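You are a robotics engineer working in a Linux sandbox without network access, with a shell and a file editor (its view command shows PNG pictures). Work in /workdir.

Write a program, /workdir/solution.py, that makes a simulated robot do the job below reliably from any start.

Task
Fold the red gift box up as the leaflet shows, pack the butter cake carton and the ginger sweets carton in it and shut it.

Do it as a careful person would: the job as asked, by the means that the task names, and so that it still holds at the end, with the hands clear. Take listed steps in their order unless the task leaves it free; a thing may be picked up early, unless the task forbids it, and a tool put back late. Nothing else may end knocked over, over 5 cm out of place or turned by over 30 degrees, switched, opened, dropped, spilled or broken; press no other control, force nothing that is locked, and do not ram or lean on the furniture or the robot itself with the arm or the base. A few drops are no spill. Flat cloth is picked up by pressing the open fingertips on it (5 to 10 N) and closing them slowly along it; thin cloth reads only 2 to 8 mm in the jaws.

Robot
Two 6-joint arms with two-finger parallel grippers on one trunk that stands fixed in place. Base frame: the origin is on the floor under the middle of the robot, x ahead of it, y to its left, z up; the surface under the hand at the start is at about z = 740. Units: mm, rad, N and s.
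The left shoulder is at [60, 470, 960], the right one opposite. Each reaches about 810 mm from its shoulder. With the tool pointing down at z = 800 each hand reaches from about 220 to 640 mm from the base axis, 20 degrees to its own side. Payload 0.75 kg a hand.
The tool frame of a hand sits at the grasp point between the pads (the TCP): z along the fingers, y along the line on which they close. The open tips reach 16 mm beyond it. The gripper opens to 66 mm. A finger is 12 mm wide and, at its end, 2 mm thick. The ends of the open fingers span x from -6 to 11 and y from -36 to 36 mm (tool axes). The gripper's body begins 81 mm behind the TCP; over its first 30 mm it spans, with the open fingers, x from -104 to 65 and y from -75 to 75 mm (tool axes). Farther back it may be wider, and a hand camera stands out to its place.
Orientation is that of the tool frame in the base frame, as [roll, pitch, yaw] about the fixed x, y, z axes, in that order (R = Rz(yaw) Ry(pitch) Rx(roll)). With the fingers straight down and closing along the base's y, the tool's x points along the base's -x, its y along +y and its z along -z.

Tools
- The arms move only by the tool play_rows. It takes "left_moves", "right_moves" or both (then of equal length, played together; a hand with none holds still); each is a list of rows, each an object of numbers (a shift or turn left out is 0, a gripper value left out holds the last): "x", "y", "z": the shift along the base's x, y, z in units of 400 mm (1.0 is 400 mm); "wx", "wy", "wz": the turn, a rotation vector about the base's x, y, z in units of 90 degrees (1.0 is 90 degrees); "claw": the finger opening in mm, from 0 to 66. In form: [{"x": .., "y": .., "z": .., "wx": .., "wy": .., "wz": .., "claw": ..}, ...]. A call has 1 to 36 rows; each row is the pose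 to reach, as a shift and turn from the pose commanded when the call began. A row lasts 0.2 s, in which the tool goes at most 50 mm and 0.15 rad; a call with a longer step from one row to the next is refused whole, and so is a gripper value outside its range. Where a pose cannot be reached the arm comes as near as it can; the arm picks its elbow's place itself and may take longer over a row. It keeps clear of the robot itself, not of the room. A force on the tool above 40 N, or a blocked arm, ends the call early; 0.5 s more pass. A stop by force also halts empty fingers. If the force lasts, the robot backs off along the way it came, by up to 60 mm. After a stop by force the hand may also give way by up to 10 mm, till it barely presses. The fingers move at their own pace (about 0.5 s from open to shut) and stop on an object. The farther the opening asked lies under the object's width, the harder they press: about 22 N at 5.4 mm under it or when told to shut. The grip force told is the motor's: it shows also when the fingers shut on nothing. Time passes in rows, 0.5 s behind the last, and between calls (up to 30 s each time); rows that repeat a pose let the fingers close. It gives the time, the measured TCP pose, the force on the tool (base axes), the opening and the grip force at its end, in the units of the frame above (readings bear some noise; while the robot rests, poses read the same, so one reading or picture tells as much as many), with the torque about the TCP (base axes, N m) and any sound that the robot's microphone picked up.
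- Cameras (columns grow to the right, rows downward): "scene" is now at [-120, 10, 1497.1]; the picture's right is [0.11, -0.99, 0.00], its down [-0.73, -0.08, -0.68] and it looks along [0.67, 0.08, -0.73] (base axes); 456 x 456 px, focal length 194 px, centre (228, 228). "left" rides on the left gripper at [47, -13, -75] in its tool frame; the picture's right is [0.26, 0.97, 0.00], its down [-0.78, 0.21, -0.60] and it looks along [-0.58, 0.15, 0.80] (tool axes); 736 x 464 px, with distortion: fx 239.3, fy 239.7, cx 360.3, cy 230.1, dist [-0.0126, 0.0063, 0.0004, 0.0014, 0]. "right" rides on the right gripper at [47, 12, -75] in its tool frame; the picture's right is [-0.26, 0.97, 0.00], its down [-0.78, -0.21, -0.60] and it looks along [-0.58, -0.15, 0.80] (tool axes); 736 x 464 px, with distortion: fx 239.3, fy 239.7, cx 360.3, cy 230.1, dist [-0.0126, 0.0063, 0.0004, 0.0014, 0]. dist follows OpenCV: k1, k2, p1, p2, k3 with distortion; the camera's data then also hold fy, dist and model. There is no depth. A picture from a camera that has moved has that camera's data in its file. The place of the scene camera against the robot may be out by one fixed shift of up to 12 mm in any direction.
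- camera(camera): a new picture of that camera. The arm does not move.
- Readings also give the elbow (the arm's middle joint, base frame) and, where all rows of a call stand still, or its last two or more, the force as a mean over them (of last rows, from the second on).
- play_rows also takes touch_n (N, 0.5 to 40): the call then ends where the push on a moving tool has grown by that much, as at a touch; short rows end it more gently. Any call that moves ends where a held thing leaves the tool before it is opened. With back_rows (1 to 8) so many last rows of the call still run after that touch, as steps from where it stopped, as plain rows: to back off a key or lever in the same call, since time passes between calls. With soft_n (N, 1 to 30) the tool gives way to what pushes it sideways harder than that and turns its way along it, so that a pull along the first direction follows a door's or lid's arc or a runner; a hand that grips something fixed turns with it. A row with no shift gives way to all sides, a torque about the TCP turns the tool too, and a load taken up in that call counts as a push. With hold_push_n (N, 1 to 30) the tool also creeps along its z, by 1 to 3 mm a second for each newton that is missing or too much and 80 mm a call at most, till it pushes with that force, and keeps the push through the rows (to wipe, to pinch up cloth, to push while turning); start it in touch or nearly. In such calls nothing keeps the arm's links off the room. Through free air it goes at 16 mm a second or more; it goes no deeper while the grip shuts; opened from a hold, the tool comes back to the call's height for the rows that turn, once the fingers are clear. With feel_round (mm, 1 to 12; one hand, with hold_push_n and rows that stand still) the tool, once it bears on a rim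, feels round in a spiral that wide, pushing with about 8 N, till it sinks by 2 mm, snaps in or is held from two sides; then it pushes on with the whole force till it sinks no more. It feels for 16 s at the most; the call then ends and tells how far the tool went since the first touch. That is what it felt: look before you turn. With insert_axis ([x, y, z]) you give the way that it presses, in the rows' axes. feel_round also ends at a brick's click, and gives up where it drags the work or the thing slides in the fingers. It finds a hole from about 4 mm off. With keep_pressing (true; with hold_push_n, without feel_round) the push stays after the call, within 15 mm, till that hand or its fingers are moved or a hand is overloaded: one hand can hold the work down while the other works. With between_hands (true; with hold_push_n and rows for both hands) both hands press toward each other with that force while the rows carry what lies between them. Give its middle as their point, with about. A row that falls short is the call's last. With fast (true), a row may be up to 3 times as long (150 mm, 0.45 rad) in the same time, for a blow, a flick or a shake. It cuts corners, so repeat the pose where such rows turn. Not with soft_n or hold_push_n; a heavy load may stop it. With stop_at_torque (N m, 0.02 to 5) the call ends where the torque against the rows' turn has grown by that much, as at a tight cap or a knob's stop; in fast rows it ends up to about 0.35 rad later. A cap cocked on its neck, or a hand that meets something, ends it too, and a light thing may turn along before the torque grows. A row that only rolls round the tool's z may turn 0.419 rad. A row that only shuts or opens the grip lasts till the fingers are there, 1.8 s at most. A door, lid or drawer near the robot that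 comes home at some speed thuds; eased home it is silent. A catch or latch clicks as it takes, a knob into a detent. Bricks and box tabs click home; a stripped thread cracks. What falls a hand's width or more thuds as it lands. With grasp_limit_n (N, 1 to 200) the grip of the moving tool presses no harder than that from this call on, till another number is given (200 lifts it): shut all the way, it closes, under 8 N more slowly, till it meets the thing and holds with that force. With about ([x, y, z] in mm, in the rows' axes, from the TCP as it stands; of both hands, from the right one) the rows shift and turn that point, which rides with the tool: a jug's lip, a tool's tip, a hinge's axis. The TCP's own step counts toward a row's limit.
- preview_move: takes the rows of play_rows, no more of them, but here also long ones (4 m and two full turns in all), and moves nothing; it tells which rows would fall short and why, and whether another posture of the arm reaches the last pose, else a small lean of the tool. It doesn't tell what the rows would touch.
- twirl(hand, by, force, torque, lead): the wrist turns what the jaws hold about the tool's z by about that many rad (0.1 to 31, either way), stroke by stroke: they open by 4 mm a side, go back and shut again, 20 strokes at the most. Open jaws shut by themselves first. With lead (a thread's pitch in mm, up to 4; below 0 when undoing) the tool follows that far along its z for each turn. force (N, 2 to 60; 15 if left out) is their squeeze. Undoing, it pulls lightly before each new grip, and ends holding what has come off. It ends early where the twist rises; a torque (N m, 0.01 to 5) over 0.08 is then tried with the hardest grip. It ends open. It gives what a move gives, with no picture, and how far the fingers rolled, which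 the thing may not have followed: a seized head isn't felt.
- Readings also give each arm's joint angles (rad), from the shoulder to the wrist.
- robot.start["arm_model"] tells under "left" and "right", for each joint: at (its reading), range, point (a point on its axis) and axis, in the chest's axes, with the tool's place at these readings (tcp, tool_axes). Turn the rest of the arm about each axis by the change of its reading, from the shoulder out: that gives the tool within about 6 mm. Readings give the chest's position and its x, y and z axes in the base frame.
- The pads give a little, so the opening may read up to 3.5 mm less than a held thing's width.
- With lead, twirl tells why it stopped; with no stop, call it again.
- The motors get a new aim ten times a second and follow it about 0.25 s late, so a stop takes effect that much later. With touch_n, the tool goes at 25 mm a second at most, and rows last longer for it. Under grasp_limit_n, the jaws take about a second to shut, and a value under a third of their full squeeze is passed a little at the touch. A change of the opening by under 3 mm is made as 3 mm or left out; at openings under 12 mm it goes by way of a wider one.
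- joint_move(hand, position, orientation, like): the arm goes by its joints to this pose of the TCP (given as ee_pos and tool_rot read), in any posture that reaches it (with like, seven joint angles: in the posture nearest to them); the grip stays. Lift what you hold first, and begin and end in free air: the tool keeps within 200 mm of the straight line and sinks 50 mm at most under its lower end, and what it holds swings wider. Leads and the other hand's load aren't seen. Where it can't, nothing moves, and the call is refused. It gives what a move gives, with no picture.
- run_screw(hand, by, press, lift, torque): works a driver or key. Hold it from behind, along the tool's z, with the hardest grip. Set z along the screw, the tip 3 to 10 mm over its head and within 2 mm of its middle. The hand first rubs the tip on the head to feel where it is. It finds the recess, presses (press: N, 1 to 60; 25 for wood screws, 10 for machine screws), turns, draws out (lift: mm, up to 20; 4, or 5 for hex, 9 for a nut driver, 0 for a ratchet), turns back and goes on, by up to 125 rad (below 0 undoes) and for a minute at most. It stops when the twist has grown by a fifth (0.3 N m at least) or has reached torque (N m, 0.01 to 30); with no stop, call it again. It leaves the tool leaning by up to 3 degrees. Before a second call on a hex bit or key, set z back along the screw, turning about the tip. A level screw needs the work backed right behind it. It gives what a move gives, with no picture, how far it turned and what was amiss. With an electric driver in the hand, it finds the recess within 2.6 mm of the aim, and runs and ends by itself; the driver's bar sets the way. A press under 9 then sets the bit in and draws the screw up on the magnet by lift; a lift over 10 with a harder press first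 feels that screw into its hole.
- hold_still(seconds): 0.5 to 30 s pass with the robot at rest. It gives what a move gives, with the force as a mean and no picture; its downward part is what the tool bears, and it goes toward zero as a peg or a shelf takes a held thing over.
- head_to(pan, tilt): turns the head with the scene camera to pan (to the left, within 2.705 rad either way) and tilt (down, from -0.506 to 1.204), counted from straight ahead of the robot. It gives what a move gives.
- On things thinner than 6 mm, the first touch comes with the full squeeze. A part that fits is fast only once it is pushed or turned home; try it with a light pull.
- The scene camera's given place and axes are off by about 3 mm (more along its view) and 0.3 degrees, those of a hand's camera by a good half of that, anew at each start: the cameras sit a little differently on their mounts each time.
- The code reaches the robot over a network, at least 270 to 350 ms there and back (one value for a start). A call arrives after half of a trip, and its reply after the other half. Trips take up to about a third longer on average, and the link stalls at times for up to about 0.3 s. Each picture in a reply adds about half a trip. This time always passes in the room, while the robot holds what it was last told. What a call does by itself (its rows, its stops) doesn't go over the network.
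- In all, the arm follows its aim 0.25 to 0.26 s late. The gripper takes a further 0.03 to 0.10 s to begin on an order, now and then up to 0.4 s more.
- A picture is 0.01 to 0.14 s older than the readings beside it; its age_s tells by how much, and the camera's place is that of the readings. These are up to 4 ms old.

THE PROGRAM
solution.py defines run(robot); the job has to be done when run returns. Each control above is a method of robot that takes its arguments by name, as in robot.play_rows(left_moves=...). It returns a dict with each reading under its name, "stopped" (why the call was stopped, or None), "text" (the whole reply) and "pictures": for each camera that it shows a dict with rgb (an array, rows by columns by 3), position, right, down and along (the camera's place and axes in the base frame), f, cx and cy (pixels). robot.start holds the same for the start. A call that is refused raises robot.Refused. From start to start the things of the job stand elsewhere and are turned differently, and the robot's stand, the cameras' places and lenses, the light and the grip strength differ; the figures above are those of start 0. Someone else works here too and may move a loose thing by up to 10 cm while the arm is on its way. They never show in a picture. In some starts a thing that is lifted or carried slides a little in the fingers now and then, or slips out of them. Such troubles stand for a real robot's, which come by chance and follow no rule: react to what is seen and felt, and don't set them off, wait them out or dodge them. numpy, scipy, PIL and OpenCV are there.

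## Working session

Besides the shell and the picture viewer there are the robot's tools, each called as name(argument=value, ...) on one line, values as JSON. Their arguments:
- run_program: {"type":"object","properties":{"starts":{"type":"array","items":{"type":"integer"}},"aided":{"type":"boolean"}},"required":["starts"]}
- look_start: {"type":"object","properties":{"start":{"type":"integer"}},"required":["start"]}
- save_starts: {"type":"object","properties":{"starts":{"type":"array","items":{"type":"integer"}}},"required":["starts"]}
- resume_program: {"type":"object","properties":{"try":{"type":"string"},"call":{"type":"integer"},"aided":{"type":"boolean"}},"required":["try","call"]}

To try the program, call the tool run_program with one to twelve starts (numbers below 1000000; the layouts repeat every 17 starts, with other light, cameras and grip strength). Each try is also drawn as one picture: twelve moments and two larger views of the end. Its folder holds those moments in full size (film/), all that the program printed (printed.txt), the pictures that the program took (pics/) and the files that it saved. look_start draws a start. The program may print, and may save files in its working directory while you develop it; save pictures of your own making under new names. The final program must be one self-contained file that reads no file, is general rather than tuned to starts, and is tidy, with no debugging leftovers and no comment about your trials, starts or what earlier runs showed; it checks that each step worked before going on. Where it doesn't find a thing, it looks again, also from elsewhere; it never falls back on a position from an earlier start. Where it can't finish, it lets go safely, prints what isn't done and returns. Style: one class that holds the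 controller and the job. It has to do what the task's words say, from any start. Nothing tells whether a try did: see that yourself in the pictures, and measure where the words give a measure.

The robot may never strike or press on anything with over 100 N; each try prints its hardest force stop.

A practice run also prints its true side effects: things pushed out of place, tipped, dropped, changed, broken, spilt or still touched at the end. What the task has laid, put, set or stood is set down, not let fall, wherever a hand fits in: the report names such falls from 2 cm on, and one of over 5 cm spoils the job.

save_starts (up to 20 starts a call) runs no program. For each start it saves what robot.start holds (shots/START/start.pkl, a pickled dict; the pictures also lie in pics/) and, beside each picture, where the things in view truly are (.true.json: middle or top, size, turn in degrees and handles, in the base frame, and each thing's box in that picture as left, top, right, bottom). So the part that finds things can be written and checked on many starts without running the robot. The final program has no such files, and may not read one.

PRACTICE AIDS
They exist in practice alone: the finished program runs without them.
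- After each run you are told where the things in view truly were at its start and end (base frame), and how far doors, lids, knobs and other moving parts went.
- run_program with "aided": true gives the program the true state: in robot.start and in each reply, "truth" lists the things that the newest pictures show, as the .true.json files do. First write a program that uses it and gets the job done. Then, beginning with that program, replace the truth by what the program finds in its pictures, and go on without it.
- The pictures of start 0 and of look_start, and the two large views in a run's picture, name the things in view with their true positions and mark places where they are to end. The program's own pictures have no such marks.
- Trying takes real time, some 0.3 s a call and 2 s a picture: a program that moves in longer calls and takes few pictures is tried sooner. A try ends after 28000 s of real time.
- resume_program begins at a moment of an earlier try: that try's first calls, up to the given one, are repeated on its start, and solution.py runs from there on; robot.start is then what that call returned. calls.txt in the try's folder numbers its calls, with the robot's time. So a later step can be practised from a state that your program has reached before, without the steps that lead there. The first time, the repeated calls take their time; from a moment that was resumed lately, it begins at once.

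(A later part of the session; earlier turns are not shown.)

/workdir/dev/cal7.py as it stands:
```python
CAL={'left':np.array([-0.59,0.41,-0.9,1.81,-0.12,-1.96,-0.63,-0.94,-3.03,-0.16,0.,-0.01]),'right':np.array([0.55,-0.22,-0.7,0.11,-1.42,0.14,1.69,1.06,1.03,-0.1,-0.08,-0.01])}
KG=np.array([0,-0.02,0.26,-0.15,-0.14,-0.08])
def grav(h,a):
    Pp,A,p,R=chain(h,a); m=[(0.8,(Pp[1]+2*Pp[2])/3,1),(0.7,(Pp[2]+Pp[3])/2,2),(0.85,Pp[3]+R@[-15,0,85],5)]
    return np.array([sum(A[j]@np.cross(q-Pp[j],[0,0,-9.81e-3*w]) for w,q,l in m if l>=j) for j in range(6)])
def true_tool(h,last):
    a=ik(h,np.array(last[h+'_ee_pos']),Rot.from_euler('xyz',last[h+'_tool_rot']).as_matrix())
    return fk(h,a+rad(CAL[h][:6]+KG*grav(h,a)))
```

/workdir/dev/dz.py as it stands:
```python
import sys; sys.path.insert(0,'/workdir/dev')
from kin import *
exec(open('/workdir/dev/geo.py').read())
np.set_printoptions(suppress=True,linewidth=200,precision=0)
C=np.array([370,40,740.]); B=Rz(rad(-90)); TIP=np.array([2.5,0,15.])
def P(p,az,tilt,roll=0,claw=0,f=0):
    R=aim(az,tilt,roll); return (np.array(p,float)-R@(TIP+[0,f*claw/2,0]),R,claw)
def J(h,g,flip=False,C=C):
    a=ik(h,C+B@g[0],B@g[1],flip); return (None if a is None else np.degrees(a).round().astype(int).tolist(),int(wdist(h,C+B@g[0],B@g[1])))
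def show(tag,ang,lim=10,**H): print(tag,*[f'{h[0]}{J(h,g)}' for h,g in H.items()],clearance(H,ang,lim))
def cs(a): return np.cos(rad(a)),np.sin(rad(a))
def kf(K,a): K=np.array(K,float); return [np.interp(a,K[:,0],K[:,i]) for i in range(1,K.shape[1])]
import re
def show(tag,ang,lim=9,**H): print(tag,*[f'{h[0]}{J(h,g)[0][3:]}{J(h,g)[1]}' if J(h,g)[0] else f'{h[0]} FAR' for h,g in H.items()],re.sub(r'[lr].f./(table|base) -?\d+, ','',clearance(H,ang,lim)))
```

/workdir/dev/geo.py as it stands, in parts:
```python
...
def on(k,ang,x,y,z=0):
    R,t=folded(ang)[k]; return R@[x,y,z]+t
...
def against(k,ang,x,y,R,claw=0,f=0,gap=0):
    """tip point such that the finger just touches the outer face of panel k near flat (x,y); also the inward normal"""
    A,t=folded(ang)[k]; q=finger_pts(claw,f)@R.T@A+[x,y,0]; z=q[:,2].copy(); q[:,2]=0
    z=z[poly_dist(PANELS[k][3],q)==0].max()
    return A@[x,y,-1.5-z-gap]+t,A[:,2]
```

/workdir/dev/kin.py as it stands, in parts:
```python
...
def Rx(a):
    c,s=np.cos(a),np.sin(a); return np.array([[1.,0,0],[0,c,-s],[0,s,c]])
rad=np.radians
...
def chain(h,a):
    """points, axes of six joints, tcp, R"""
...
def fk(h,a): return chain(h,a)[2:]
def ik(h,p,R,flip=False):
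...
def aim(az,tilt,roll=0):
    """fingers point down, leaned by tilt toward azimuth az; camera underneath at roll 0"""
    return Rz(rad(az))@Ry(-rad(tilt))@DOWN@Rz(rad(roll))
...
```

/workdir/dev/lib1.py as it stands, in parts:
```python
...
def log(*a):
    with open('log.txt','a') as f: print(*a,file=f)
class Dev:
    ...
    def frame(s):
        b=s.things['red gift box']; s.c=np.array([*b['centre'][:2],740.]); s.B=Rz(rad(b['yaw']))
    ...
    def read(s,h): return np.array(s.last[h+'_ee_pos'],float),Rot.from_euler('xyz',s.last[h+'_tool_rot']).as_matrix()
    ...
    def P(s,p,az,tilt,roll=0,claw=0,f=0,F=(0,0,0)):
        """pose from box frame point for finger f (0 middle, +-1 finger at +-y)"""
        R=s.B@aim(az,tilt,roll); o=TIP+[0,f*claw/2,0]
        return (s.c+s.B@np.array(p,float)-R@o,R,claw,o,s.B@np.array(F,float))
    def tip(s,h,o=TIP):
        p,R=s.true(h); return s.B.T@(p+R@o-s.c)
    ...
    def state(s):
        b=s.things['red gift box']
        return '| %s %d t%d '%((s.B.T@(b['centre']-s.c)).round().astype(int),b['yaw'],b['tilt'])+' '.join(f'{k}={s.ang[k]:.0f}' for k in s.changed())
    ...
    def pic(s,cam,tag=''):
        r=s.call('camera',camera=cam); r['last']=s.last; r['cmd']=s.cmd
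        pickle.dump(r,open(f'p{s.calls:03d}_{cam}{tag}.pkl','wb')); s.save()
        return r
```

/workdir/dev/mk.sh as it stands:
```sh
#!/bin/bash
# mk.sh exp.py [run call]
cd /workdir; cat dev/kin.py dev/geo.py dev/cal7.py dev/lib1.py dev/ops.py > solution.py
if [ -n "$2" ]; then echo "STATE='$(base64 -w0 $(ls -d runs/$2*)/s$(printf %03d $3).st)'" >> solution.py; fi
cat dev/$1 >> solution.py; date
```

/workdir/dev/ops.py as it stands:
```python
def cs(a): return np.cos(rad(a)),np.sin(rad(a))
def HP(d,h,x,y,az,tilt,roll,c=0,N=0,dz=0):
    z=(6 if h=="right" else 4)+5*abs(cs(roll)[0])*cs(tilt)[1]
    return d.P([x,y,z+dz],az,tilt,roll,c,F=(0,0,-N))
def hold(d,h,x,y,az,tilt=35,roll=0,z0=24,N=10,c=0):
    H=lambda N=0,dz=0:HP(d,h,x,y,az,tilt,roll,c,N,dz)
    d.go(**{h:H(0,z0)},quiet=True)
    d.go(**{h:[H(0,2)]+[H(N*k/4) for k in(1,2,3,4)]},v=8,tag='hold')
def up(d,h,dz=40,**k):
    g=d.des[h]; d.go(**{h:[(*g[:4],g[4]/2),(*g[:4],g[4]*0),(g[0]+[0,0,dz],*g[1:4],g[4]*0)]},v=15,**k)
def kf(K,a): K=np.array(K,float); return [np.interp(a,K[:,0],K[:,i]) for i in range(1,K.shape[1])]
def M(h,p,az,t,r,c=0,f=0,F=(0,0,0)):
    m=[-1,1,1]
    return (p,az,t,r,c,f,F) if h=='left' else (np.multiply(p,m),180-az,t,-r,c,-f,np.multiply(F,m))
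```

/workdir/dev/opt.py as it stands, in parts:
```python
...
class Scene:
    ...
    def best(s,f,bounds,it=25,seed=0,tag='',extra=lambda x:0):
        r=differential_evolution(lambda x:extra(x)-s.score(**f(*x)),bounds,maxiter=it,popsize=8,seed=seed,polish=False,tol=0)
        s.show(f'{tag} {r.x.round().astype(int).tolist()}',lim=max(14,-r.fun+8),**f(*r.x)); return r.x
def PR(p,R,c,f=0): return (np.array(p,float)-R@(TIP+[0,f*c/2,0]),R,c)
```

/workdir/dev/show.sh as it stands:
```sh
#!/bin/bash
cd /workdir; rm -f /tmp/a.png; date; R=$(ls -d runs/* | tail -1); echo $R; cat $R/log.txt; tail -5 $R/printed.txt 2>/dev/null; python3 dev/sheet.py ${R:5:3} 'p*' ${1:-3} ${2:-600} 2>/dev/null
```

```bash
cd /workdir
cat >> dev/ops.py <<'E'
def ear(d,h,k,K):
    A=dict(d.ang); a0=d.ang[h[0]+k[1:]]
    def W(a,gap=0,N=0,dp=(0,0,0)):
        o=kf(K,a); p,n=against(k,dict(A,**{k:a}),-130,74 if k[1]=='b' else -74,aim(*o),gap=gap); return d.P(*M(h,p+dp,*o,F=n*N))
    go=lambda w,**kw:d.go(**{h:w},**kw)
    go([W(a0,10,dp=(-45,-30 if k[1]=='b' else 0,60)),W(a0,10,dp=(-40,0,10)),W(a0,8)],v=25,quiet=True)
    go([W(a,0,1+a/90) for a in(0,20,40,60,75,90,110,130,150)],v=9,quiet=True)
    go([W(a,0,3) for a in(160,168)],v=5,tag=168)
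    go([W(a) for a in(150,130,110,90)]+[W(80,5),W(80,5,dp=(-60,0,60))],v=14,tag='out')
E
cat > dev/e30.py <<'E'
def run(robot):
    d=Dev(robot); P=d.P; d.frame(); h='right'
    up(d,'right',80,quiet=True)
    d.go(right=[P(*M(h,[-150,0,120],40,20,-280)),P(*M(h,[-200,20,110],-5,50,-375))],left=[P([-150,40,130],-20,40,-30),P([-100,10,110],50,10,-130),HP(d,'left',-45,18,73,3,180,56,dz=80)],v=30,quiet=True)
    hold(d,'left',-45,18,73,3,180,c=56,N=12,z0=12); d.frame()
    ear(d,h,'lbe',[(0,-5,50,-15),(90,10,52,-10),(170,28,53,-5)])
    ear(d,h,'lfe',[(0,15,42,-10),(90,0,34,-20),(170,-25,30,-35)])
    E=lambda z,c,N=0:P([90,0,z],180,15,0,c,F=(0,0,-N))
    d.go(right=[E(100,66),E(74,66)],v=20,tag='over')
    d.go(right=[E(64,66,3),E(62,60,4),E(58,48,5)],v=3,tag='a')
    d.go(right=[E(55,36,6),E(52,26,8)],v=3,tag='b')
    d.go(right=[E(50,20,10)]*2,v=3,tag='c'); d.pic('right')
E
dev/mk.sh e30.py 033 114 && python3 dev/fake.py
```

```text
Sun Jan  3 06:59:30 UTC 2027Traceback (most recent call last):
  File "/workdir/dev/fake.py", line 50, in <module>
    S.run(R()); print('ok',[l for l in open('log.txt') if 'fast' in l])
    ~~~~~^^^^^
  File "/workdir/solution.py", line 267, in run
    d.go(right=[P(*M(h,[-150,0,120],40,20,-280)),P(*M(h,[-200,20,110],-5,50,-375))],left=[P([-150,40,130],-20,40,-30),P([-100,10,110],50,10,-130),HP(d,'left',-45,18,73,3,180,56,dz=80)],v=30,quiet=True)
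    ~~~~^^^^^^^^^^^^^^^^^^^^^^^^^^^^^^^^^^^^^^^^^^^^^^^^^^^^^^^^^^^^^^^^^^^^^^^^^^^^^^^^^^^^^^^^^^^^^^^^^^^^^^^^^^^^^^^^^^^^^^^^^^^^^^^^^^^^^^^^^^^^^^^^^^^^^^^^^^^^^^^^^^^^^^^^^^^^^^^^^^^^^^^^^^^^^^^^^
  File "/workdir/solution.py", line 185, in go
    assert (q>LO).all() and (q<HI).all(),('limit',h,np.degrees(q))
           ^^^^^^^^^^^^^^^^^^^^^^^^^^^^^
AssertionError: ('limit', 'left', array([ -46.9,   35.1,   79.6,    1.9,   60. , -177.5]))
```

```bash
cd /workdir && cat >> dev/ops.py <<'E'
def via(d,h,G,n=6):
    """poses leading through G with the wrist joints interpolated"""
    q0=d.q[h].copy(); c0=d.des[h][2]; out=[]
    for g in G:
        q1=ik(h,g[0],g[1]); p,R=fk(h,q0); a=p+R@TIP; b=g[0]+g[1]@TIP
        for f in np.arange(1,n)/n:
            q=q0+(q1-q0)*f
            for _ in range(12):
                Pp,A,p,R=chain(h,q); t=p+R@TIP; Jm=np.cross(A,t-Pp)[:3].T
                q[:3]+=Jm.T@np.linalg.solve(Jm@Jm.T+400*np.eye(3),a+(b-a)*f-t); q[2]=max(q[2],rad(33))
            out.append((*fk(h,q),c0+(g[2]-c0)*f))
        out.append(g); q0=q1; c0=g[2]
    return out
def travel(d,v=40,**k): d.go(**{h:via(d,h,G) for h,G in k.items()},v=v,quiet=True)
E
python3 - <<'E'
s=open('/workdir/dev/e30.py').read().split('\n')
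s[3]="    travel(d,right=[P(*M(h,[-220,0,130],-5,50,-15))]); travel(d,left=[P([-170,30,130],-20,40,-30),HP(d,'left',-55,10,73,3,180,56,dz=100)])"
open('/workdir/dev/e30.py','w').write('\n'.join(s))
E
dev/mk.sh e30.py 033 114 && python3 dev/fake.py
```

```text
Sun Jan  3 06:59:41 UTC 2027
124 {'r.rail/platform': (5, 7)}
ok []
```

resume_program(try="033_start7", call=114, aided=true)

```text
start 7: the program ran to its end; ended at 288 s after 18 calls; force stops 0; side effects: month box is still touched; month box right front ear is still touched; month box lid is still touched; month box right back ear is still touched; month box left back ear is still touched; picture: runs/047_start7/film.png
truly, at the start (base frame, mm): red gift box middle [339.0, 1.0, 741.0], turned -92.0 degrees; butter cake carton middle [371.0, 411.0, 750.0], turned -48.0 degrees; red gift box inside top [343.0, 1.0, 743.0], turned -92.0 degrees; ginger sweets carton middle [403.0, -257.0, 749.0], turned -180.0 degrees; red gift box right outer wall middle [334.0, -124.0, 741.0], turned to -0.0 degrees (shut 90.0, open 0.0); red gift box right wall top middle [333.0, -158.0, 741.0], turned to 0.0 degrees (shut 90.0, open 0.0); red gift box right back ear middle [421.0, -117.0, 741.0], turned to 0.0 degrees (shut 90.0, open 0.0); red gift box right front ear middle [248.0, -110.0, 741.0], turned to -0.0 degrees (shut 90.0, open 0.0); red gift box right inner wall middle [331.0, -193.0, 741.0], turned to 0.0 degrees (shut 90.0, open 0.0); red gift box back wall middle [427.0, -2.0, 741.0], turned to -0.0 degrees (shut 90.0, open 0.0); red gift box front wall middle [251.0, 5.0, 741.0], turned to 0.0 degrees (shut 90.0, open 0.0); red gift box left outer wall middle [344.0, 126.0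, 741.0], turned to -0.0 degrees (shut 90.0, open 0.0); red gift box left wall top middle [345.0, 161.0, 741.0], turned to 0.0 degrees (shut 90.0, open 0.0); red gift box left inner wall middle [346.0, 195.0, 741.0], turned to 0.0 degrees (shut 90.0, open 0.0); red gift box left front ear middle [257.0, 120.0, 741.0], turned to -0.0 degrees (shut 90.0, open 0.0); red gift box right lid wing middle [510.0, -111.0, 741.0], turned to 0.0 degrees (shut 90.0, open 0.0)
truly, at the end (base frame, mm): red gift box middle [392.0, 36.0, 741.0], turned -99.0 degrees; butter cake carton middle [371.0, 411.0, 750.0], turned -48.0 degrees; red gift box inside top [396.0, 35.0, 743.0], turned -99.0 degrees; ginger sweets carton middle [403.0, -257.0, 749.0], turned -180.0 degrees; red gift box right front ear middle [346.0, -45.0, 773.0], turned to 96.1 degrees (shut 90.0, open 0.0); red gift box right back ear middle [410.0, -57.0, 773.0], turned to 92.4 degrees (shut 90.0, open 0.0); red gift box left back ear middle [441.0, 127.0, 773.0], turned to 71.6 degrees (shut 90.0, open 0.0); red gift box back wall middle [449.0, 27.0, 773.0], turned to 87.7 degrees (shut 90.0, open 0.0); red gift box left front ear middle [374.0, 130.0, 773.0], turned to 89.5 degrees (shut 90.0, open 0.0); red gift box right outer wall middle [372.0, -87.0, 741.0], turned to 0.0 degrees (shut 90.0, open 0.0); red gift box left outer wall middle [411.0, 158.0, 750.0], turned to 16.0 degrees (shut 90.0, open 0.0); red gift box front wall middle [335.0, 45.0, 773.0], turned to 87.9 degrees (shut 90.0, open 0.0); red gift box right wall top middle [367.0, -122.0, 742.0], turned to 0.2 degrees (shut 90.0, open 0.0); red gift box right lid wing middle [457.0, -81.0, 854.0], turned to 0.1 degrees (shut 90.0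, open 0.0); red gift box left wall top middle [416.0, 191.0, 760.0], turned to 7.8 degrees (shut 90.0, open 0.0); red gift box right inner wall middle [362.0, -156.0, 742.0], turned to -0.0 degrees (shut 90.0, open 0.0)
truly, parts that move: red gift box right outer wall turns from 90 (shut) to 0 (open) degrees: -0 at the start, -0 to -0 on the way, 0 at the end; red gift box right wall top turns from 90 (shut) to 0 (open) degrees: 0 at the start, 0 to 0.2 on the way, 0.2 at the end; red gift box right back ear turns from 90 (shut) to 0 (open) degrees: 0 at the start, -13.5 to 169.2 on the way, 92.4 at the end; red gift box right front ear turns from 90 (shut) to 0 (open) degrees: -0 at the start, -10.3 to 172 on the way, 96.1 at the end; red gift box right inner wall turns from 90 (shut) to 0 (open) degrees: 0 at the start, 0 to 0 on the way, -0 at the end; red gift box back wall turns from 90 (shut) to 0 (open) degrees: -0 at the start, -0 to 87.7 on the way, 87.7 at the end; red gift box front wall turns from 90 (shut) to 0 (open) degrees: 0 at the start, 0 to 87.9 on the way, 87.9 at the end; red gift box left outer wall turns from 90 (shut) to 0 (open) degrees: -0 at the start, -0 to 21.8 on the way, 16 at the end
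```

```bash
cd /workdir && dev/show.sh 1 700
```

```text
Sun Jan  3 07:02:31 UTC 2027
runs/047_start7
119 hold L [-44.2  18.5   4. ] e [ 0.8  0.5 -0.3] F [-10 -11  20] | [1 0 1] -99 t0 F=81 B=79 L=-12 lfe=90 lbe=75 lo=21 lt=8 li=33 lw=-6
122 168 R [54.8 53.9 20.9] e [3.2 6.  0. ] F [10 -6  5] | [0 0 1] -99 t0 B=67 rfe=-10 rbe=169
123 out R [166.1  21.9  85.7] e [-0.4 -0.8  0.1] F [-8  7 -7] | [0 0 1] -99 t0 rbe=87
126 168 R [ 52.2 -51.9  18.3] e [ 0.7 -3.7 -2.3] F [13 -4  4] | [0 0 1] -99 t0 F=63 rfe=172
127 out R [167.  -21.5  85.3] e [-0.6  0.8  0.5] F [-9  6 -6] | [0 0 1] -99 t0 F=64 rfe=91
128 over R [90.3 -0.6 72.6] e [ 0.3 -0.6 -1.4] F [-3  2  5] | [0 0 1] -99 t0 
129 a R [87.6  0.3 63.3] e [-2.4  0.3  5.3] F [ 1  0 17] | [0 0 1] -99 t0 F=74 B=76 rfe=96 rbe=91
130 b R [87.7  0.1 55.8] e [-2.3  0.1  3.8] F [-8  5 21] | [0 0 1] -99 t0 F=85 B=85 rfe=96 lbe=73 rbe=92
131 c R [87.6  0.2 53.7] e [-2.4  0.2  3.7] F [ 0 -1 20] | [0 0 1] -99 t0 F=88 B=88 lbe=72 lo=16
```

```bash
cd /workdir && cat > dev/e31.py <<'E'
def run(robot):
    d=Dev(robot); P=d.P; d.frame()
    I=lambda x,z,N,H=0,t=77:P([x,0,z],0,t,0,40,F=(H,0,-N))
    def G(l,tag,v=5):
        d.go(left=l,v=v,quiet=True); A=d.ang
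        log(d.calls,tag,[A[k] for k in('lo','lt','li','F','B','lfe','lbe')],on('li',A,-223.4,0)[::2],d.tip('left',d.des['left'][3])[::2],d.state()[:16],d.last['left_gripper_width'])
    def U(x,z,t,N=0,c=None,dx=0):
        c=(x+95.5+dx)/cs(t)[0] if c is None else c; R=d.B@Rx(rad(22))@aim(0,t,-90); o=TIP+[0,-c/2,0]
        return (d.c+d.B@np.array([x,-5,z])-R@o,R,c,o,np.array([0,0,-N]))
    def V(o,a,b,r,t,N=0,dp=(0,0,0)):
        p,n=against('li',{'lo':o,'lt':a,'li':b},-163.1-r,0,aim(0,t,0),40); return P(p+dp,0,t,0,40,F=N*n)
    up(d,'left',100,quiet=True); o=21,8,33
    travel(d,left=[P([-230,0,130],0,50,0,40)])
    d.go(left=[V(*o,25,55,dp=(-45,0,25)),V(*o,25,55,dp=(-12,0,0))],v=25,quiet=True); d.pic('left')
    G([V(*o,25,55),V(50,16,40,25,62,1),V(75,17,42,22,70,2),V(88,18,45,18,77,3)],90,10)
    G([I(-76,80,6,2)],6,4)
    G([I(-74,74,12,1)]*2,12,4)
    G([I(-73,68,16,1,62)]*2,16,4)
    G([I(-73,72,4,0,62),I(-85,90,0),I(-135,90,0),P([-165,0,90],0,55,-30,40),U(-150,80,50,c=45)],'lift',14)
    G([U(-125,78,50,c=45),U(-100,85,50,c=45),U(-75,80,48,1,c=38)],'up',8); G([U(-66,66,28,4)],'on')
    G([U(-65,56,22,6,dx=1),U(-66,48,15,7)],'b',4)
    G([U(-70,42,8,7),U(-75,36,4,6)],'d',4)
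    G([U(-80,31,0,5)],'e',4)
    G([U(-85,27,0,5)]*2,'f',4)
    G([U(-90,25,0,10,c=0)]*3,'full')
    G([U(-90,25,0,18,c=0)]*3,'push')
    G([U(-90,25,0,8,c=0),U(-82,25,0,4,c=16),U(-75,25,0,c=30),U(-75,25,0,c=30)],'open')
E
dev/mk.sh e31.py 047 131 && python3 dev/fake.py
```

```text
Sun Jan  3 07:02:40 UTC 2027
132 {'l.rail/r.d405': (3, 3), 'l.f+/r.d405': (4, 4)}
ok []
```

```bash
cd /workdir && sed -i "s|up(d,'left',100,quiet=True); o=21,8,33|up(d,'left',8,quiet=True); d.go(left=[HP(d,'left',-50,5,73,3,180,0,dz=25),HP(d,'left',-72,0,60,10,180,0,dz=70),HP(d,'left',-80,0,60,10,180,0,dz=100)],quiet=True); o=18,8,33|" dev/e31.py; dev/mk.sh e31.py 047 131 && python3 dev/fake.py
```

```text
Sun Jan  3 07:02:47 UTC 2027
132 {'l.rail/r.d405': (4, 2)}
133 {'l.rail/r.d405': (4, 1)}
ok []
```

resume_program(try="047_start7", call=131, aided=true)

```text
start 7: the program ran to its end; ended at 333 s after 19 calls; force stops 0; side effects: month box right front ear is still touched; month box right back ear is still touched; month box front is still touched; picture: runs/048_start7/film.png
truly, at the start (base frame, mm): red gift box middle [339.0, 1.0, 741.0], turned -92.0 degrees; butter cake carton middle [371.0, 411.0, 750.0], turned -48.0 degrees; red gift box inside top [343.0, 1.0, 743.0], turned -92.0 degrees; ginger sweets carton middle [403.0, -257.0, 749.0], turned -180.0 degrees; red gift box right outer wall middle [334.0, -124.0, 741.0], turned to -0.0 degrees (shut 90.0, open 0.0); red gift box right wall top middle [333.0, -158.0, 741.0], turned to 0.0 degrees (shut 90.0, open 0.0); red gift box right back ear middle [421.0, -117.0, 741.0], turned to 0.0 degrees (shut 90.0, open 0.0); red gift box right front ear middle [248.0, -110.0, 741.0],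 turned to -0.0 degrees (shut 90.0, open 0.0); red gift box right inner wall middle [331.0, -193.0, 741.0], turned to 0.0 degrees (shut 90.0, open 0.0); red gift box back wall middle [427.0, -2.0, 741.0], turned to -0.0 degrees (shut 90.0, open 0.0); red gift box front wall middle [251.0, 5.0, 741.0], turned to 0.0 degrees (shut 90.0, open 0.0); red gift box left outer wall middle [344.0, 126.0, 741.0], turned to -0.0 degrees (shut 90.0, open 0.0); red gift box left wall top middle [345.0, 161.0, 741.0], turned to 0.0 degrees (shut 90.0, open 0.0); red gift box left inner wall middle [346.0, 195.0, 741.0], turned to 0.0 degrees (shut 90.0, open 0.0); red gift box left front ear middle [257.0, 120.0, 741.0], turned to -0.0 degrees (shut 90.0, open 0.0); red gift box right lid wing middle [510.0, -111.0, 741.0], turned to 0.0 degrees (shut 90.0, open 0.0)
truly, at the end (base frame, mm): red gift box middle [390.0, 37.0, 741.0], turned -98.0 degrees; butter cake carton middle [371.0, 411.0, 750.0], turned -48.0 degrees; red gift box inside top [394.0, 37.0, 743.0], turned -98.0 degrees; ginger sweets carton middle [403.0, -257.0, 749.0], turned -180.0 degrees; red gift box left outer wall middle [407.0, 161.0, 747.0], turned to 9.3 degrees (shut 90.0, open 0.0); red gift box left back ear middle [436.0, 129.0, 772.0], turned to 74.0 degrees (shut 90.0, open 0.0); red gift box right front ear middle [348.0, -44.0, 771.0], turned to 98.0 degrees (shut 90.0, open 0.0); red gift box right back ear middle [409.0, -56.0, 772.0], turned to 91.2 degrees (shut 90.0, open 0.0); red gift box left wall top middle [412.0, 195.0, 753.0], turned to 7.4 degrees (shut 90.0, open 0.0); red gift box right outer wall middle [373.0, -86.0, 742.0], turned to 0.1 degrees (shut 90.0, open 0.0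); red gift box left inner wall middle [415.0, 215.0, 779.0], turned to 39.9 degrees (shut 90.0, open 0.0); red gift box right lid wing middle [446.0, -77.0, 858.0], turned to 0.1 degrees (shut 90.0, open 0.0); red gift box right wall top middle [368.0, -121.0, 742.0], turned to 0.2 degrees (shut 90.0, open 0.0); red gift box front wall middle [336.0, 45.0, 773.0], turned to 92.3 degrees (shut 90.0, open 0.0); red gift box back wall middle [446.0, 30.0, 773.0], turned to 90.2 degrees (shut 90.0, open 0.0); red gift box right inner wall middle [363.0, -155.0, 742.0], turned to -0.0 degrees (shut 90.0, open 0.0)
truly, parts that move: red gift box right outer wall turns from 90 (shut) to 0 (open) degrees: -0 at the start, -0 to 0.1 on the way, 0.1 at the end; red gift box right wall top turns from 90 (shut) to 0 (open) degrees: 0 at the start, 0 to 0.2 on the way, 0.2 at the end; red gift box right back ear turns from 90 (shut) to 0 (open) degrees: 0 at the start, -13.5 to 169.2 on the way, 91.2 at the end; red gift box right front ear turns from 90 (shut) to 0 (open) degrees: -0 at the start, -10.3 to 172 on the way, 98 at the end; red gift box right inner wall turns from 90 (shut) to 0 (open) degrees: 0 at the start, 0 to 0 on the way, -0 at the end; red gift box back wall turns from 90 (shut) to 0 (open) degrees: -0 at the start, -0 to 90.2 on the way, 90.2 at the end; red gift box front wall turns from 90 (shut) to 0 (open) degrees: 0 at the start, 0 to 92.4 on the way, 92.3 at the end; red gift box left outer wall turns from 90 (shut) to 0 (open) degrees: -0 at the start, -0 to 21.8 on the way, 9.3 at the end
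```

```bash
cd /workdir && dev/show.sh 1 700
```

```text
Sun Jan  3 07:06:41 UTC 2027
runs/048_start7
137 90 [14.1, 9.3, 48.0, 88.8, 88.6, 89.5, 72.7] [-179.9   76.7] [-79.7  80. ] | [0 0 1] -99 t0 40.1
138 6 [11.3, 10.1, 55.9, 88.8, 88.6, 89.5, 72.8] [-174.7   75.2] [-75.   70.9] | [0 0 1] -99 t0 40.1
139 12 [6.3, 11.1, 61.7, 90.6, 88.6, 90.8, 72.8] [-173.8   69.7] [-74.2  65.1] | [0 0 1] -99 t0 40.1
140 16 [10.0, 11.2, 55.9, 92.2, 88.6, 88.7, 73.1] [-175.1   73.7] [-74.9  60.3] | [0 0 1] -99 t0 39.7
141 lift [5.7, 5.1, 29.2, 92.3, 88.6, 88.2, 73.5] [-208.9   47.8] [-149.3   79.5] | [0 0 1] -99 t0 46.0
142 up [9.3, 7.4, 40.1, 92.4, 88.6, 88.2, 73.6] [-195.    64.1] [-74.   83.1] | [ 0 -1  1] -98 37.3
143 on [9.1, 7.4, 40.0, 92.4, 88.6, 88.2, 73.7] [-195.3   63.7] [-67.4  58.4] | [ 0 -1  1] -98 34.2
144 b [9.1, 7.4, 40.0, 92.4, 88.6, 88.2, 73.7] [-195.3   63.7] [-70.7  35.1] | [ 0 -1  1] -98 31.2
145 d [9.1, 7.4, 40.0, 92.4, 90.2, 88.2, 73.7] [-195.3   63.7] [-78.7  25.9] | [ 0 -1  1] -98 20.2
146 e [9.1, 7.4, 40.0, 92.4, 90.2, 88.1, 73.7] [-195.3   63.7] [-82.6  22.7] | [ 0 -1  1] -98 17.2
147 f [9.2, 7.4, 40.0, 92.4, 90.2, 88.1, 73.8] [-195.2   63.9] [-87.9  18. ] | [ 0 -1  1] -98 10.3
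148 full [9.3, 7.4, 39.9, 92.4, 90.2, 88.2, 73.8] [-195.2   64. ] [-90.9  17.8] | [-1 -1  1] -98 2.2
149 push [9.3, 7.4, 39.9, 92.4, 90.2, 88.3, 73.9] [-195.2   64. ] [-90.9  17.7] | [-1 -1  1] -98 2.2
150 open [9.3, 7.4, 39.9, 92.3, 90.2, 88.3, 73.9] [-195.2   64. ] [-79.2  12.8] | [-1 -2  1] -98 29.8
```

```bash
cd /workdir && python3 - <<'E'
s=open('dev/e31.py').read()
s=s.replace("; d.pic('left')\n","""
    travel(d,right=[HP(d,'right',30,0,107,8,-180,40,dz=90)]); hold(d,'right',30,0,107,8,-180,c=40,N=12,z0=12); d.frame()
    G([V(*o,25,55),V(50,16,40,25,62,1),V(75,17,42,22,70,2),V(95,18,45,22,70,3)],95,10)
    G([V(75,12,38,22,70),V(45,8,33,22,62)],'back',14)
    up(d,'right',90,quiet=True); E=lambda z,c,N=0:P([90,0,z],180,15,0,c,F=(0,0,-N))
    travel(d,right=[E(100,66)]); d.go(right=E(74,66),quiet=True)
    d.go(right=[E(66,66,3),E(63,60,4),E(59,48,5),E(56,36,6),E(53,26,8),E(51,16,10),E(51,16,10)],v=3,tag='press')
""").replace("G([V(*o,25,55),V(50,16,40,25,62,1),V(75,17,42,22,70,2),V(88","G([V(50,16,40,25,62,1),V(75,17,42,22,70,2),V(88").replace("o=18,8,33","o=21,8,33")
open('dev/e31.py','w').write(s)
E
dev/mk.sh e31.py 047 127 && python3 dev/fake.py
```

```text
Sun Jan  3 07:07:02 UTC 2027
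ok []
```

resume_program(try="047_start7", call=127, aided=true)

```text
start 7: the program ran to its end; ended at 356 s after 28 calls; force stops 0; side effects: month box right front ear is still touched; month box right back ear is still touched; month box left inner is still touched; month box right dust is still touched; picture: runs/049_start7/film.png
truly, at the start (base frame, mm): red gift box middle [339.0, 1.0, 741.0], turned -92.0 degrees; butter cake carton middle [371.0, 411.0, 750.0], turned -48.0 degrees; red gift box inside top [343.0, 1.0, 743.0], turned -92.0 degrees; ginger sweets carton middle [403.0, -257.0, 749.0], turned -180.0 degrees; red gift box right outer wall middle [334.0, -124.0, 741.0], turned to -0.0 degrees (shut 90.0, open 0.0); red gift box right wall top middle [333.0, -158.0, 741.0], turned to 0.0 degrees (shut 90.0, open 0.0); red gift box right back ear middle [421.0, -117.0, 741.0], turned to 0.0 degrees (shut 90.0, open 0.0); red gift box right front ear middle [248.0, -110.0, 741.0], turned to -0.0 degrees (shut 90.0, open 0.0); red gift box right inner wall middle [331.0, -193.0, 741.0], turned to 0.0 degrees (shut 90.0, open 0.0); red gift box back wall middle [427.0, -2.0, 741.0], turned to -0.0 degrees (shut 90.0, open 0.0); red gift box front wall middle [251.0, 5.0, 741.0], turned to 0.0 degrees (shut 90.0, open 0.0); red gift box left outer wall middle [344.0, 126.0, 741.0], turned to -0.0 degrees (shut 90.0, open 0.0); red gift box left wall top middle [345.0, 161.0, 741.0], turned to 0.0 degrees (shut 90.0, open 0.0); red gift box left inner wall middle [346.0, 195.0, 741.0], turned to 0.0 degrees (shut 90.0, open 0.0); red gift box left front ear middle [257.0, 120.0, 741.0], turned to -0.0 degrees (shut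 90.0, open 0.0); red gift box right lid wing middle [510.0, -111.0, 741.0], turned to 0.0 degrees (shut 90.0, open 0.0)
truly, at the end (base frame, mm): red gift box middle [392.0, 37.0, 741.0], turned -99.0 degrees; butter cake carton middle [371.0, 411.0, 750.0], turned -48.0 degrees; red gift box inside top [395.0, 36.0, 743.0], turned -99.0 degrees; ginger sweets carton middle [403.0, -257.0, 749.0], turned -180.0 degrees; red gift box left outer wall middle [406.0, 129.0, 773.0], turned to 89.4 degrees (shut 90.0, open 0.0); red gift box left inner wall middle [404.0, 119.0, 776.0], turned to 104.1 degrees (shut 90.0, open 0.0); red gift box left front ear middle [374.0, 131.0, 772.0], turned to 89.6 degrees (shut 90.0, open 0.0); red gift box left wall top middle [405.0, 126.0, 806.0], turned to 67.8 degrees (shut 90.0, open 0.0); red gift box left back ear middle [436.0, 121.0, 771.0], turned to 89.5 degrees (shut 90.0, open 0.0); red gift box right back ear middle [408.0, -57.0, 771.0], turned to 89.1 degrees (shut 90.0, open 0.0); red gift box right front ear middle [346.0, -46.0, 772.0], turned to 92.4 degrees (shut 90.0, open 0.0); red gift box right outer wall middle [373.0, -87.0, 742.0], turned to 0.0 degrees (shut 90.0, open 0.0); red gift box right lid wing middle [446.0, -78.0, 858.0], turned to -2.3 degrees (shut 90.0, open 0.0); red gift box right wall top middle [367.0, -121.0, 742.0], turned to 0.2 degrees (shut 90.0, open 0.0); red gift box front wall middle [335.0, 45.0, 773.0], turned to 89.0 degrees (shut 90.0, open 0.0); red gift box back wall middle [447.0, 28.0, 773.0], turned to 91.0 degrees (shut 90.0, open 0.0)
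truly, parts that move: red gift box right outer wall turns from 90 (shut) to 0 (open) degrees: -0 at the start, -0 to 0.1 on the way, 0 at the end; red gift box right wall top turns from 90 (shut) to 0 (open) degrees: 0 at the start, 0 to 0.2 on the way, 0.2 at the end; red gift box right back ear turns from 90 (shut) to 0 (open) degrees: 0 at the start, -13.5 to 169.2 on the way, 89.1 at the end; red gift box right front ear turns from 90 (shut) to 0 (open) degrees: -0 at the start, -10.3 to 172 on the way, 92.4 at the end; red gift box right inner wall turns from 90 (shut) to 0 (open) degrees: 0 at the start, 0 to 0 on the way, -0 at the end; red gift box back wall turns from 90 (shut) to 0 (open) degrees: -0 at the start, -0 to 91.4 on the way, 91 at the end; red gift box front wall turns from 90 (shut) to 0 (open) degrees: 0 at the start, 0 to 89.5 on the way, 89 at the end; red gift box left outer wall turns from 90 (shut) to 0 (open) degrees: -0 at the start, -0 to 93 on the way, 89.4 at the end
```

```bash
cd /workdir && dev/show.sh 1 700
```

```text
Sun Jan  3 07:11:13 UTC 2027
runs/049_start7
134 hold R [30.5 -0.5  6.9] e [ 0.5 -0.5  0.2] F [-10   3  26] | [0 0 1] -99 t0 
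135 95 [92.7, 16.9, 60.6, 64.1, 67.2, 96.2, 97.0] [-28.6  81.1] [-65.6  82.5] | [0 0 1] -99 t0 40.2
136 back [93.0, 15.1, 55.6, 64.1, 67.2, 96.6, 97.4] [-30.   87.8] [-147.4   71.2] | [0 0 1] -99 t0 40.2
140 press R [89.9  1.  51.6] e [-0.1  1.   0.6] F [-6  3 20] | [1 0 1] -99 t0 B=91 lfe=90 rfe=93 lbe=88 rbe=90 lo=49 lt=7 li=33 rw=-3
141 90 [90.4, 16.1, 47.6, 64.1, 91.4, 90.1, 90.0] [-36.7  97.4] [-80.6  83.7] | [1 0 1] -99 t0 40.2
142 6 [90.4, 22.6, 71.0, 64.1, 91.4, 90.1, 90.0] [-30.1  66.6] [-73.2  78. ] | [1 0 1] -99 t0 40.2
143 12 [90.1, 67.5, 36.0, 89.4, 91.4, 89.7, 89.6] [-28.3  52.9] [-69.4  73.8] | [1 0 1] -99 t0 40.3
144 16 [88.5, 77.0, 41.3, 89.4, 91.4, 89.7, 89.5] [-34.5  39. ] [-70.1  67.9] | [0 0 1] -99 t0 40.3
145 lift [48.1, 40.0, 35.8, 89.4, 91.4, 89.7, 87.6] [-102.   105.2] [-149.5   79.5] | [0 0 1] -99 t0 43.2
146 up [82.9, 42.9, 37.9, 89.4, 91.4, 89.7, 89.2] [-39.2  86.5] [-76.   80.5] | [0 0 2] -99 t0 37.6
147 on [87.7, 64.6, 55.6, 89.5, 91.4, 89.7, 89.4] [-36.5  39.4] [-66.8  61.4] | [0 0 2] -99 t0 31.9
148 b [87.9, 75.4, 76.6, 89.4, 91.4, 89.7, 89.4] [-58.9  14.2] [-67.9  38.9] | [0 0 1] -99 t0 29.9
149 d [88.9, 75.5, 91.4, 89.4, 91.3, 89.6, 89.5] [-73.2   7.9] [-74.6  29.1] | [0 0 1] -99 t0 21.2
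150 e [89.2, 75.4, 95.6, 89.3, 91.2, 89.5, 89.5] [-77.4   6.9] [-77.4  26.2] | [0 0 1] -99 t0 16.7
!! ['stopped in row 3 (left hand): the held thing left the tool; the commanded pose is now the measured one']
152 f [90.0, 70.8, 109.3, 88.6, 90.5, 89.6, 89.6] [-87.    6.4] [-83.8  20.3] | [ 0 -1  1] -99 11.3
153 full [90.0, 70.8, 109.3, 88.8, 90.8, 89.6, 89.6] [-87.    6.4] [-89.1  20.2] | [-1  0  1] -99 8.4
154 push [90.0, 71.0, 109.1, 88.8, 90.8, 89.6, 89.6] [-87.    6.4] [-89.4  20.2] | [-1  0  1] -99 8.4
155 open [89.4, 67.8, 104.1, 89.0, 91.0, 89.6, 89.5] [-78.6   7.5] [-77.5  18.2] | [-1  0  1] -99 30.2
```

```bash
cd /workdir; cat > /tmp/d1.py <<'E'
exec(open('/workdir/dev/opt.py').read())
A=dict(F=89,B=89,L=-22,lfe=90,lbe=90,rfe=90,rbe=90,lo=90,lt=70,li=110)
S=Scene(A,ok=[r'..f./l(o|t|i|fe|be)'],C=[390,20,740])
roll=int(sys.argv[1])
for Y0,Y in(((0,48),(-48,0)),((-48,0),(0,48))):
  S.best(lambda ph,y0,z0,y,az,t,r:dict(left=PR([-90,y0,z0],Rx(rad(ph))@aim(0,0,roll),10),right=P([-91,y,69],az,t,r)),[(-20,60),Y0,(30,50),Y,(70,200),(20,80),(-180,180)],tag=f'seq1 {roll}',it=90)
E
python3 /tmp/d1.py 90 & python3 /tmp/d1.py -90; wait
```

```text
seq1 -90 [23, 41, 50, -43, 94, 52, 94] l[27, 42, -70] r[-56, 66, -170] r.f-/F 5, l.d405/T 9, r.f+/l.cam 9, l.cam/r.f+ 9, r/limit 10, r.f+/F 11, l.f-/L 11
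seq1 -90 [39, -13, 50, 10, 181, 54, -40] l[63, 39, -114] r[70, 35, -133] l.f-/F 8, r.cam/L 8, l.f-/r.f+ 8, r.f+/l.f- 9, l.f+/F 9, r.rail/L 10
seq1 90 [1, 16, 50, -26, 157, 66, 28] l[1, 59, 133] r[164, 24, -140] l.cam/lw 8, r.f-/F 8, r.f-/l.rail 9, r.f+/F 10, l.d405/r.rail 10, r.rail/F 13
seq1 90 [27, -11, 41, 7, 185, 37, -87] l[40, 37, 90] r[33, 48, -146] r.cam/L 5, r.d405/l.rail 5, l.f+/F 6, l.rail/r.d405 6, l.f-/F 7
```

```bash
cd /workdir && cat > dev/e32.py <<'E'
def run(robot):
    d=Dev(robot); P=d.P; d.frame()
    def G(tag,v=5,**k):
        d.go(**k,v=v,quiet=True); A=d.ang
        log(d.calls,tag,[A[k] for k in('lo','lt','li','F','B','L','lfe','lbe')],on('li',A,-223.4,0)[::2],d.tip('left'),d.tip('right'),d.state()[:16],d.last['left_gripper_width'],d.last['left_gripper_force'],d.last['right_contact_force'])
    def U(y,z,ph,c):
        R=d.B@Rx(rad(ph))@aim(0,0,-90); return (d.c+d.B@np.array([-90,y,z])-R@TIP,R,c,TIP,np.zeros(3))
    G('light',left=[U(-5,22,22,0)]*4,grasp_limit_n=9)
    G('slide',left=[U(-14,42,38,0)])
    up(d,'right',60,quiet=True)
    I=lambda x,z,N=0:P([x,12,z],180,54,-40,0,F=(0,0,-N))
    travel(d,right=[P([70,-20,120],175,54,-40,0)]); G('over',20,right=[I(-60,90),I(-90,80)])
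    for N in(6,12,18,23): G(N,4,right=[I(-90,72,N)]*2)
    G('open',left=[U(-14,42,38,14)]*3)
    G('open',left=[U(-14,42,38,30)]*3)
    G('off',right=[I(-90,74,8),I(-88,88)])
E
dev/mk.sh e32.py 049 153 && python3 dev/fake.py
```

```text
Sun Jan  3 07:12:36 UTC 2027
159 {'l.rail/r.d405': (3, 1)}
160 {'l.rail/r.d405': (4, 0)}
161 {'l.rail/r.d405': (4, 0)}
162 {'l.rail/r.d405': (2, 0)}
163 {'l.rail/r.d405': (2, 0)}
164 {'l.f-/r.d405': (5, 0), 'l.rail/r.d405': (2, 0)}
165 {'l.rail/r.d405': (3, 0), 'l.f-/r.f+': (1, 1), 'l.rail/r.rail': (9, 2), 'l.rail/r.f+': (3, 3)}
ok []
```

resume_program(try="049_start7", call=153, aided=true)

```text
start 7: the program ran to its end; ended at 375 s after 12 calls; force stops 0; side effects: none; picture: runs/050_start7/film.png
truly, at the start (base frame, mm): red gift box middle [339.0, 1.0, 741.0], turned -92.0 degrees; butter cake carton middle [371.0, 411.0, 750.0], turned -48.0 degrees; red gift box inside top [343.0, 1.0, 743.0], turned -92.0 degrees; ginger sweets carton middle [403.0, -257.0, 749.0], turned -180.0 degrees; red gift box right outer wall middle [334.0, -124.0, 741.0], turned to -0.0 degrees (shut 90.0, open 0.0); red gift box right wall top middle [333.0, -158.0, 741.0], turned to 0.0 degrees (shut 90.0, open 0.0); red gift box right back ear middle [421.0, -117.0, 741.0], turned to 0.0 degrees (shut 90.0, open 0.0); red gift box right front ear middle [248.0, -110.0, 741.0], turned to -0.0 degrees (shut 90.0, open 0.0); red gift box right inner wall middle [331.0, -193.0, 741.0], turned to 0.0 degrees (shut 90.0, open 0.0); red gift box back wall middle [427.0, -2.0, 741.0], turned to -0.0 degrees (shut 90.0, open 0.0); red gift box front wall middle [251.0, 5.0, 741.0], turned to 0.0 degrees (shut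 90.0, open 0.0); red gift box left outer wall middle [344.0, 126.0, 741.0], turned to -0.0 degrees (shut 90.0, open 0.0); red gift box left wall top middle [345.0, 161.0, 741.0], turned to 0.0 degrees (shut 90.0, open 0.0); red gift box left inner wall middle [346.0, 195.0, 741.0], turned to 0.0 degrees (shut 90.0, open 0.0); red gift box left front ear middle [257.0, 120.0, 741.0], turned to -0.0 degrees (shut 90.0, open 0.0); red gift box right lid wing middle [510.0, -111.0, 741.0], turned to 0.0 degrees (shut 90.0, open 0.0)
truly, at the end (base frame, mm): red gift box middle [380.0, 45.0, 741.0], turned -99.0 degrees; butter cake carton middle [371.0, 411.0, 750.0], turned -48.0 degrees; red gift box inside top [384.0, 45.0, 743.0], turned -99.0 degrees; ginger sweets carton middle [403.0, -257.0, 749.0], turned -180.0 degrees; red gift box left wall top middle [394.0, 135.0, 805.0], turned to 81.0 degrees (shut 90.0, open 0.0); red gift box left inner wall middle [393.0, 131.0, 775.0], turned to 98.3 degrees (shut 90.0, open 0.0); red gift box left outer wall middle [394.0, 138.0, 773.0], turned to 89.6 degrees (shut 90.0, open 0.0); red gift box left front ear middle [361.0, 139.0, 773.0], turned to 89.5 degrees (shut 90.0, open 0.0); red gift box left back ear middle [426.0, 130.0, 773.0], turned to 89.5 degrees (shut 90.0, open 0.0); red gift box left lid wing middle [474.0, 138.0, 856.0], turned to -5.7 degrees (shut 90.0, open 0.0); red gift box lid middle [456.0, 34.0, 857.0], turned to -16.7 degrees (shut 90.0, open 0.0); red gift box back wall middle [437.0, 37.0, 773.0], turned to 88.0 degrees (shut 90.0, open 0.0); red gift box front wall middle [323.0, 54.0, 773.0], turned to 87.7 degrees (shut 90.0, open 0.0); red gift box tuck flap middle [482.0,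 30.0, 935.0], turned to 0.0 degrees (shut 90.0, open 0.0); red gift box right front ear middle [335.0, -38.0, 773.0], turned to 90.7 degrees (shut 90.0, open 0.0); red gift box right lid wing middle [441.0, -70.0, 857.0], turned to -1.4 degrees (shut 90.0, open 0.0)
truly, parts that move: red gift box right outer wall turns from 90 (shut) to 0 (open) degrees: -0 at the start, -0 to 4.6 on the way, 0.7 at the end; red gift box right wall top turns from 90 (shut) to 0 (open) degrees: 0 at the start, 0 to 0.2 on the way, 0.2 at the end; red gift box right back ear turns from 90 (shut) to 0 (open) degrees: 0 at the start, 0 to 91.1 on the way, 85.7 at the end; red gift box right front ear turns from 90 (shut) to 0 (open) degrees: -0 at the start, -0 to 94.4 on the way, 90.7 at the end; red gift box right inner wall turns from 90 (shut) to 0 (open) degrees: 0 at the start, 0 to 0 on the way, -0 at the end; red gift box back wall turns from 90 (shut) to 0 (open) degrees: -0 at the start, -0 to 91.4 on the way, 88 at the end; red gift box front wall turns from 90 (shut) to 0 (open) degrees: 0 at the start, 0 to 89.5 on the way, 87.7 at the end; red gift box left outer wall turns from 90 (shut) to 0 (open) degrees: -0 at the start, -0 to 93 on the way, 89.6 at the end
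```

```bash
cd /workdir && dev/show.sh 1 700
```

```text
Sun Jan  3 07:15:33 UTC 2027
runs/050_start7
154 light [90.0, 70.8, 109.2, 88.8, 90.8, -12.2, 89.6, 89.6] [-86.9   6.4] [-89.   -6.4  20.5] [90.6  1.1 52.2] | [0 1 2] -99 t0 8.8 9.2 [5.5, 7.6, 12.0]
155 slide [90.1, 66.3, 113.6, 88.8, 90.6, -12.2, 89.7, 89.7] [-87.    6.9] [-88.9 -12.7  45.8] [90.7  1.2 52.4] | [-4 -6  9] -96 10.0 9.2 [5.3, 6.7, 13.0]
158 over [90.1, 66.2, 113.7, 88.7, 89.6, -18.6, 89.7, 89.7] [-87.    6.9] [-91.7  -9.9  48.8] [-92.3  15.5  89.8] | [-6 -2 13] -95 9.4 8.1 [-11.4, -15.2, 6.8]
159 6 [90.1, 66.2, 113.7, 86.7, 89.6, -16.6, 89.7, 89.7] [-87.    6.9] [-91.6 -12.5  47.3] [-93.5  15.   81.8] | [-5 -6  9] -95 9.6 7.8 [-5.4, -8.1, 12.7]
160 12 [89.9, 72.9, 107.2, 84.4, 89.5, -16.4, 89.5, 89.5] [-86.9   6.2] [-91.2 -13.   46.8] [-91.2  15.2  71.9] | [ -4 -10   8]  9.4 8.3 [2.5, -0.3, 11.9]
!! ['heard: click, click']
161 18 [89.7, 81.1, 99.3, 85.3, 89.1, -16.4, 89.5, 89.5] [-87.    5.3] [-92.1 -12.9  46.8] [-90.4  15.2  69.6] | [ -4 -10   9]  9.5 8.0 [-1.5, -5.2, 20.4]
162 23 [90.1, 82.3, 98.1, 87.7, 88.2, -20.9, 89.7, 89.7] [-87.    5.1] [-94.1 -12.4  46.4] [-79.8   6.7  31.1] | [ -6 -13   8]  9.1 7.8 [1.9, 0.9, 12.4]
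163 open [89.6, 81.0, 98.3, 87.7, 88.1, -21.0, 89.5, 89.5] [-85.9   5.3] [-94.8 -12.3  46.6] [-79.9   6.3  30.7] | [ -6 -13   7]  14.2 0.0 [2.7, 1.8, 12.0]
164 open [89.6, 81.0, 98.3, 87.7, 88.0, -21.2, 89.5, 89.5] [-85.9   5.3] [-95.1 -12.7  46.2] [-80.1   5.8  30. ] | [ -6 -13   7]  30.1 0.0 [1.9, 1.6, 11.0]
165 off [89.6, 81.0, 98.3, 87.7, 88.0, -16.7, 89.5, 89.5] [-85.9   5.3] [-93.3 -13.5  47.2] [-90.3  10.7  86.3] | [ -6 -13   1]  30.1 0.1 [4.8, 6.3, -6.2]
```

```bash
cd /workdir; python3 - <<'E'
L=open('dev/e31.py').read().split('\n')
a=[k for k,l in enumerate(L) if l.startswith("    up(d,'left',8")][0]; b=[k for k,l in enumerate(L) if "'lift'" in l][0]
new=["    G([I(-73,65,20,1,55)]*2,55,4)","    G([I(-74,62,20,1,47)]*2,47,4)","    G([I(-76,60,20,1,40)]*2,40,4)","    G([I(-76,62,10,0,40)],'rel',4)"]
s='\n'.join(L[:a]+new+L[b:]).replace("I(-73,72,4,0,62),I(-85,90,0),I(-135,90,0)","I(-76,72,3,0,45),I(-85,92,0,0,55),I(-135,92,0,0,60)")
s=s.replace("G([U(-85,27,0,5)]*2,'f',4)","G([U(-81.5,30,0,5)],'e2',4); G([U(-85,27,0,5)]*2,'f',4)")
open('dev/e33.py','w').write(s)
E
dev/mk.sh e33.py 049 144 && python3 dev/fake.py
```

```text
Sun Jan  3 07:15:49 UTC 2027
ok []
```

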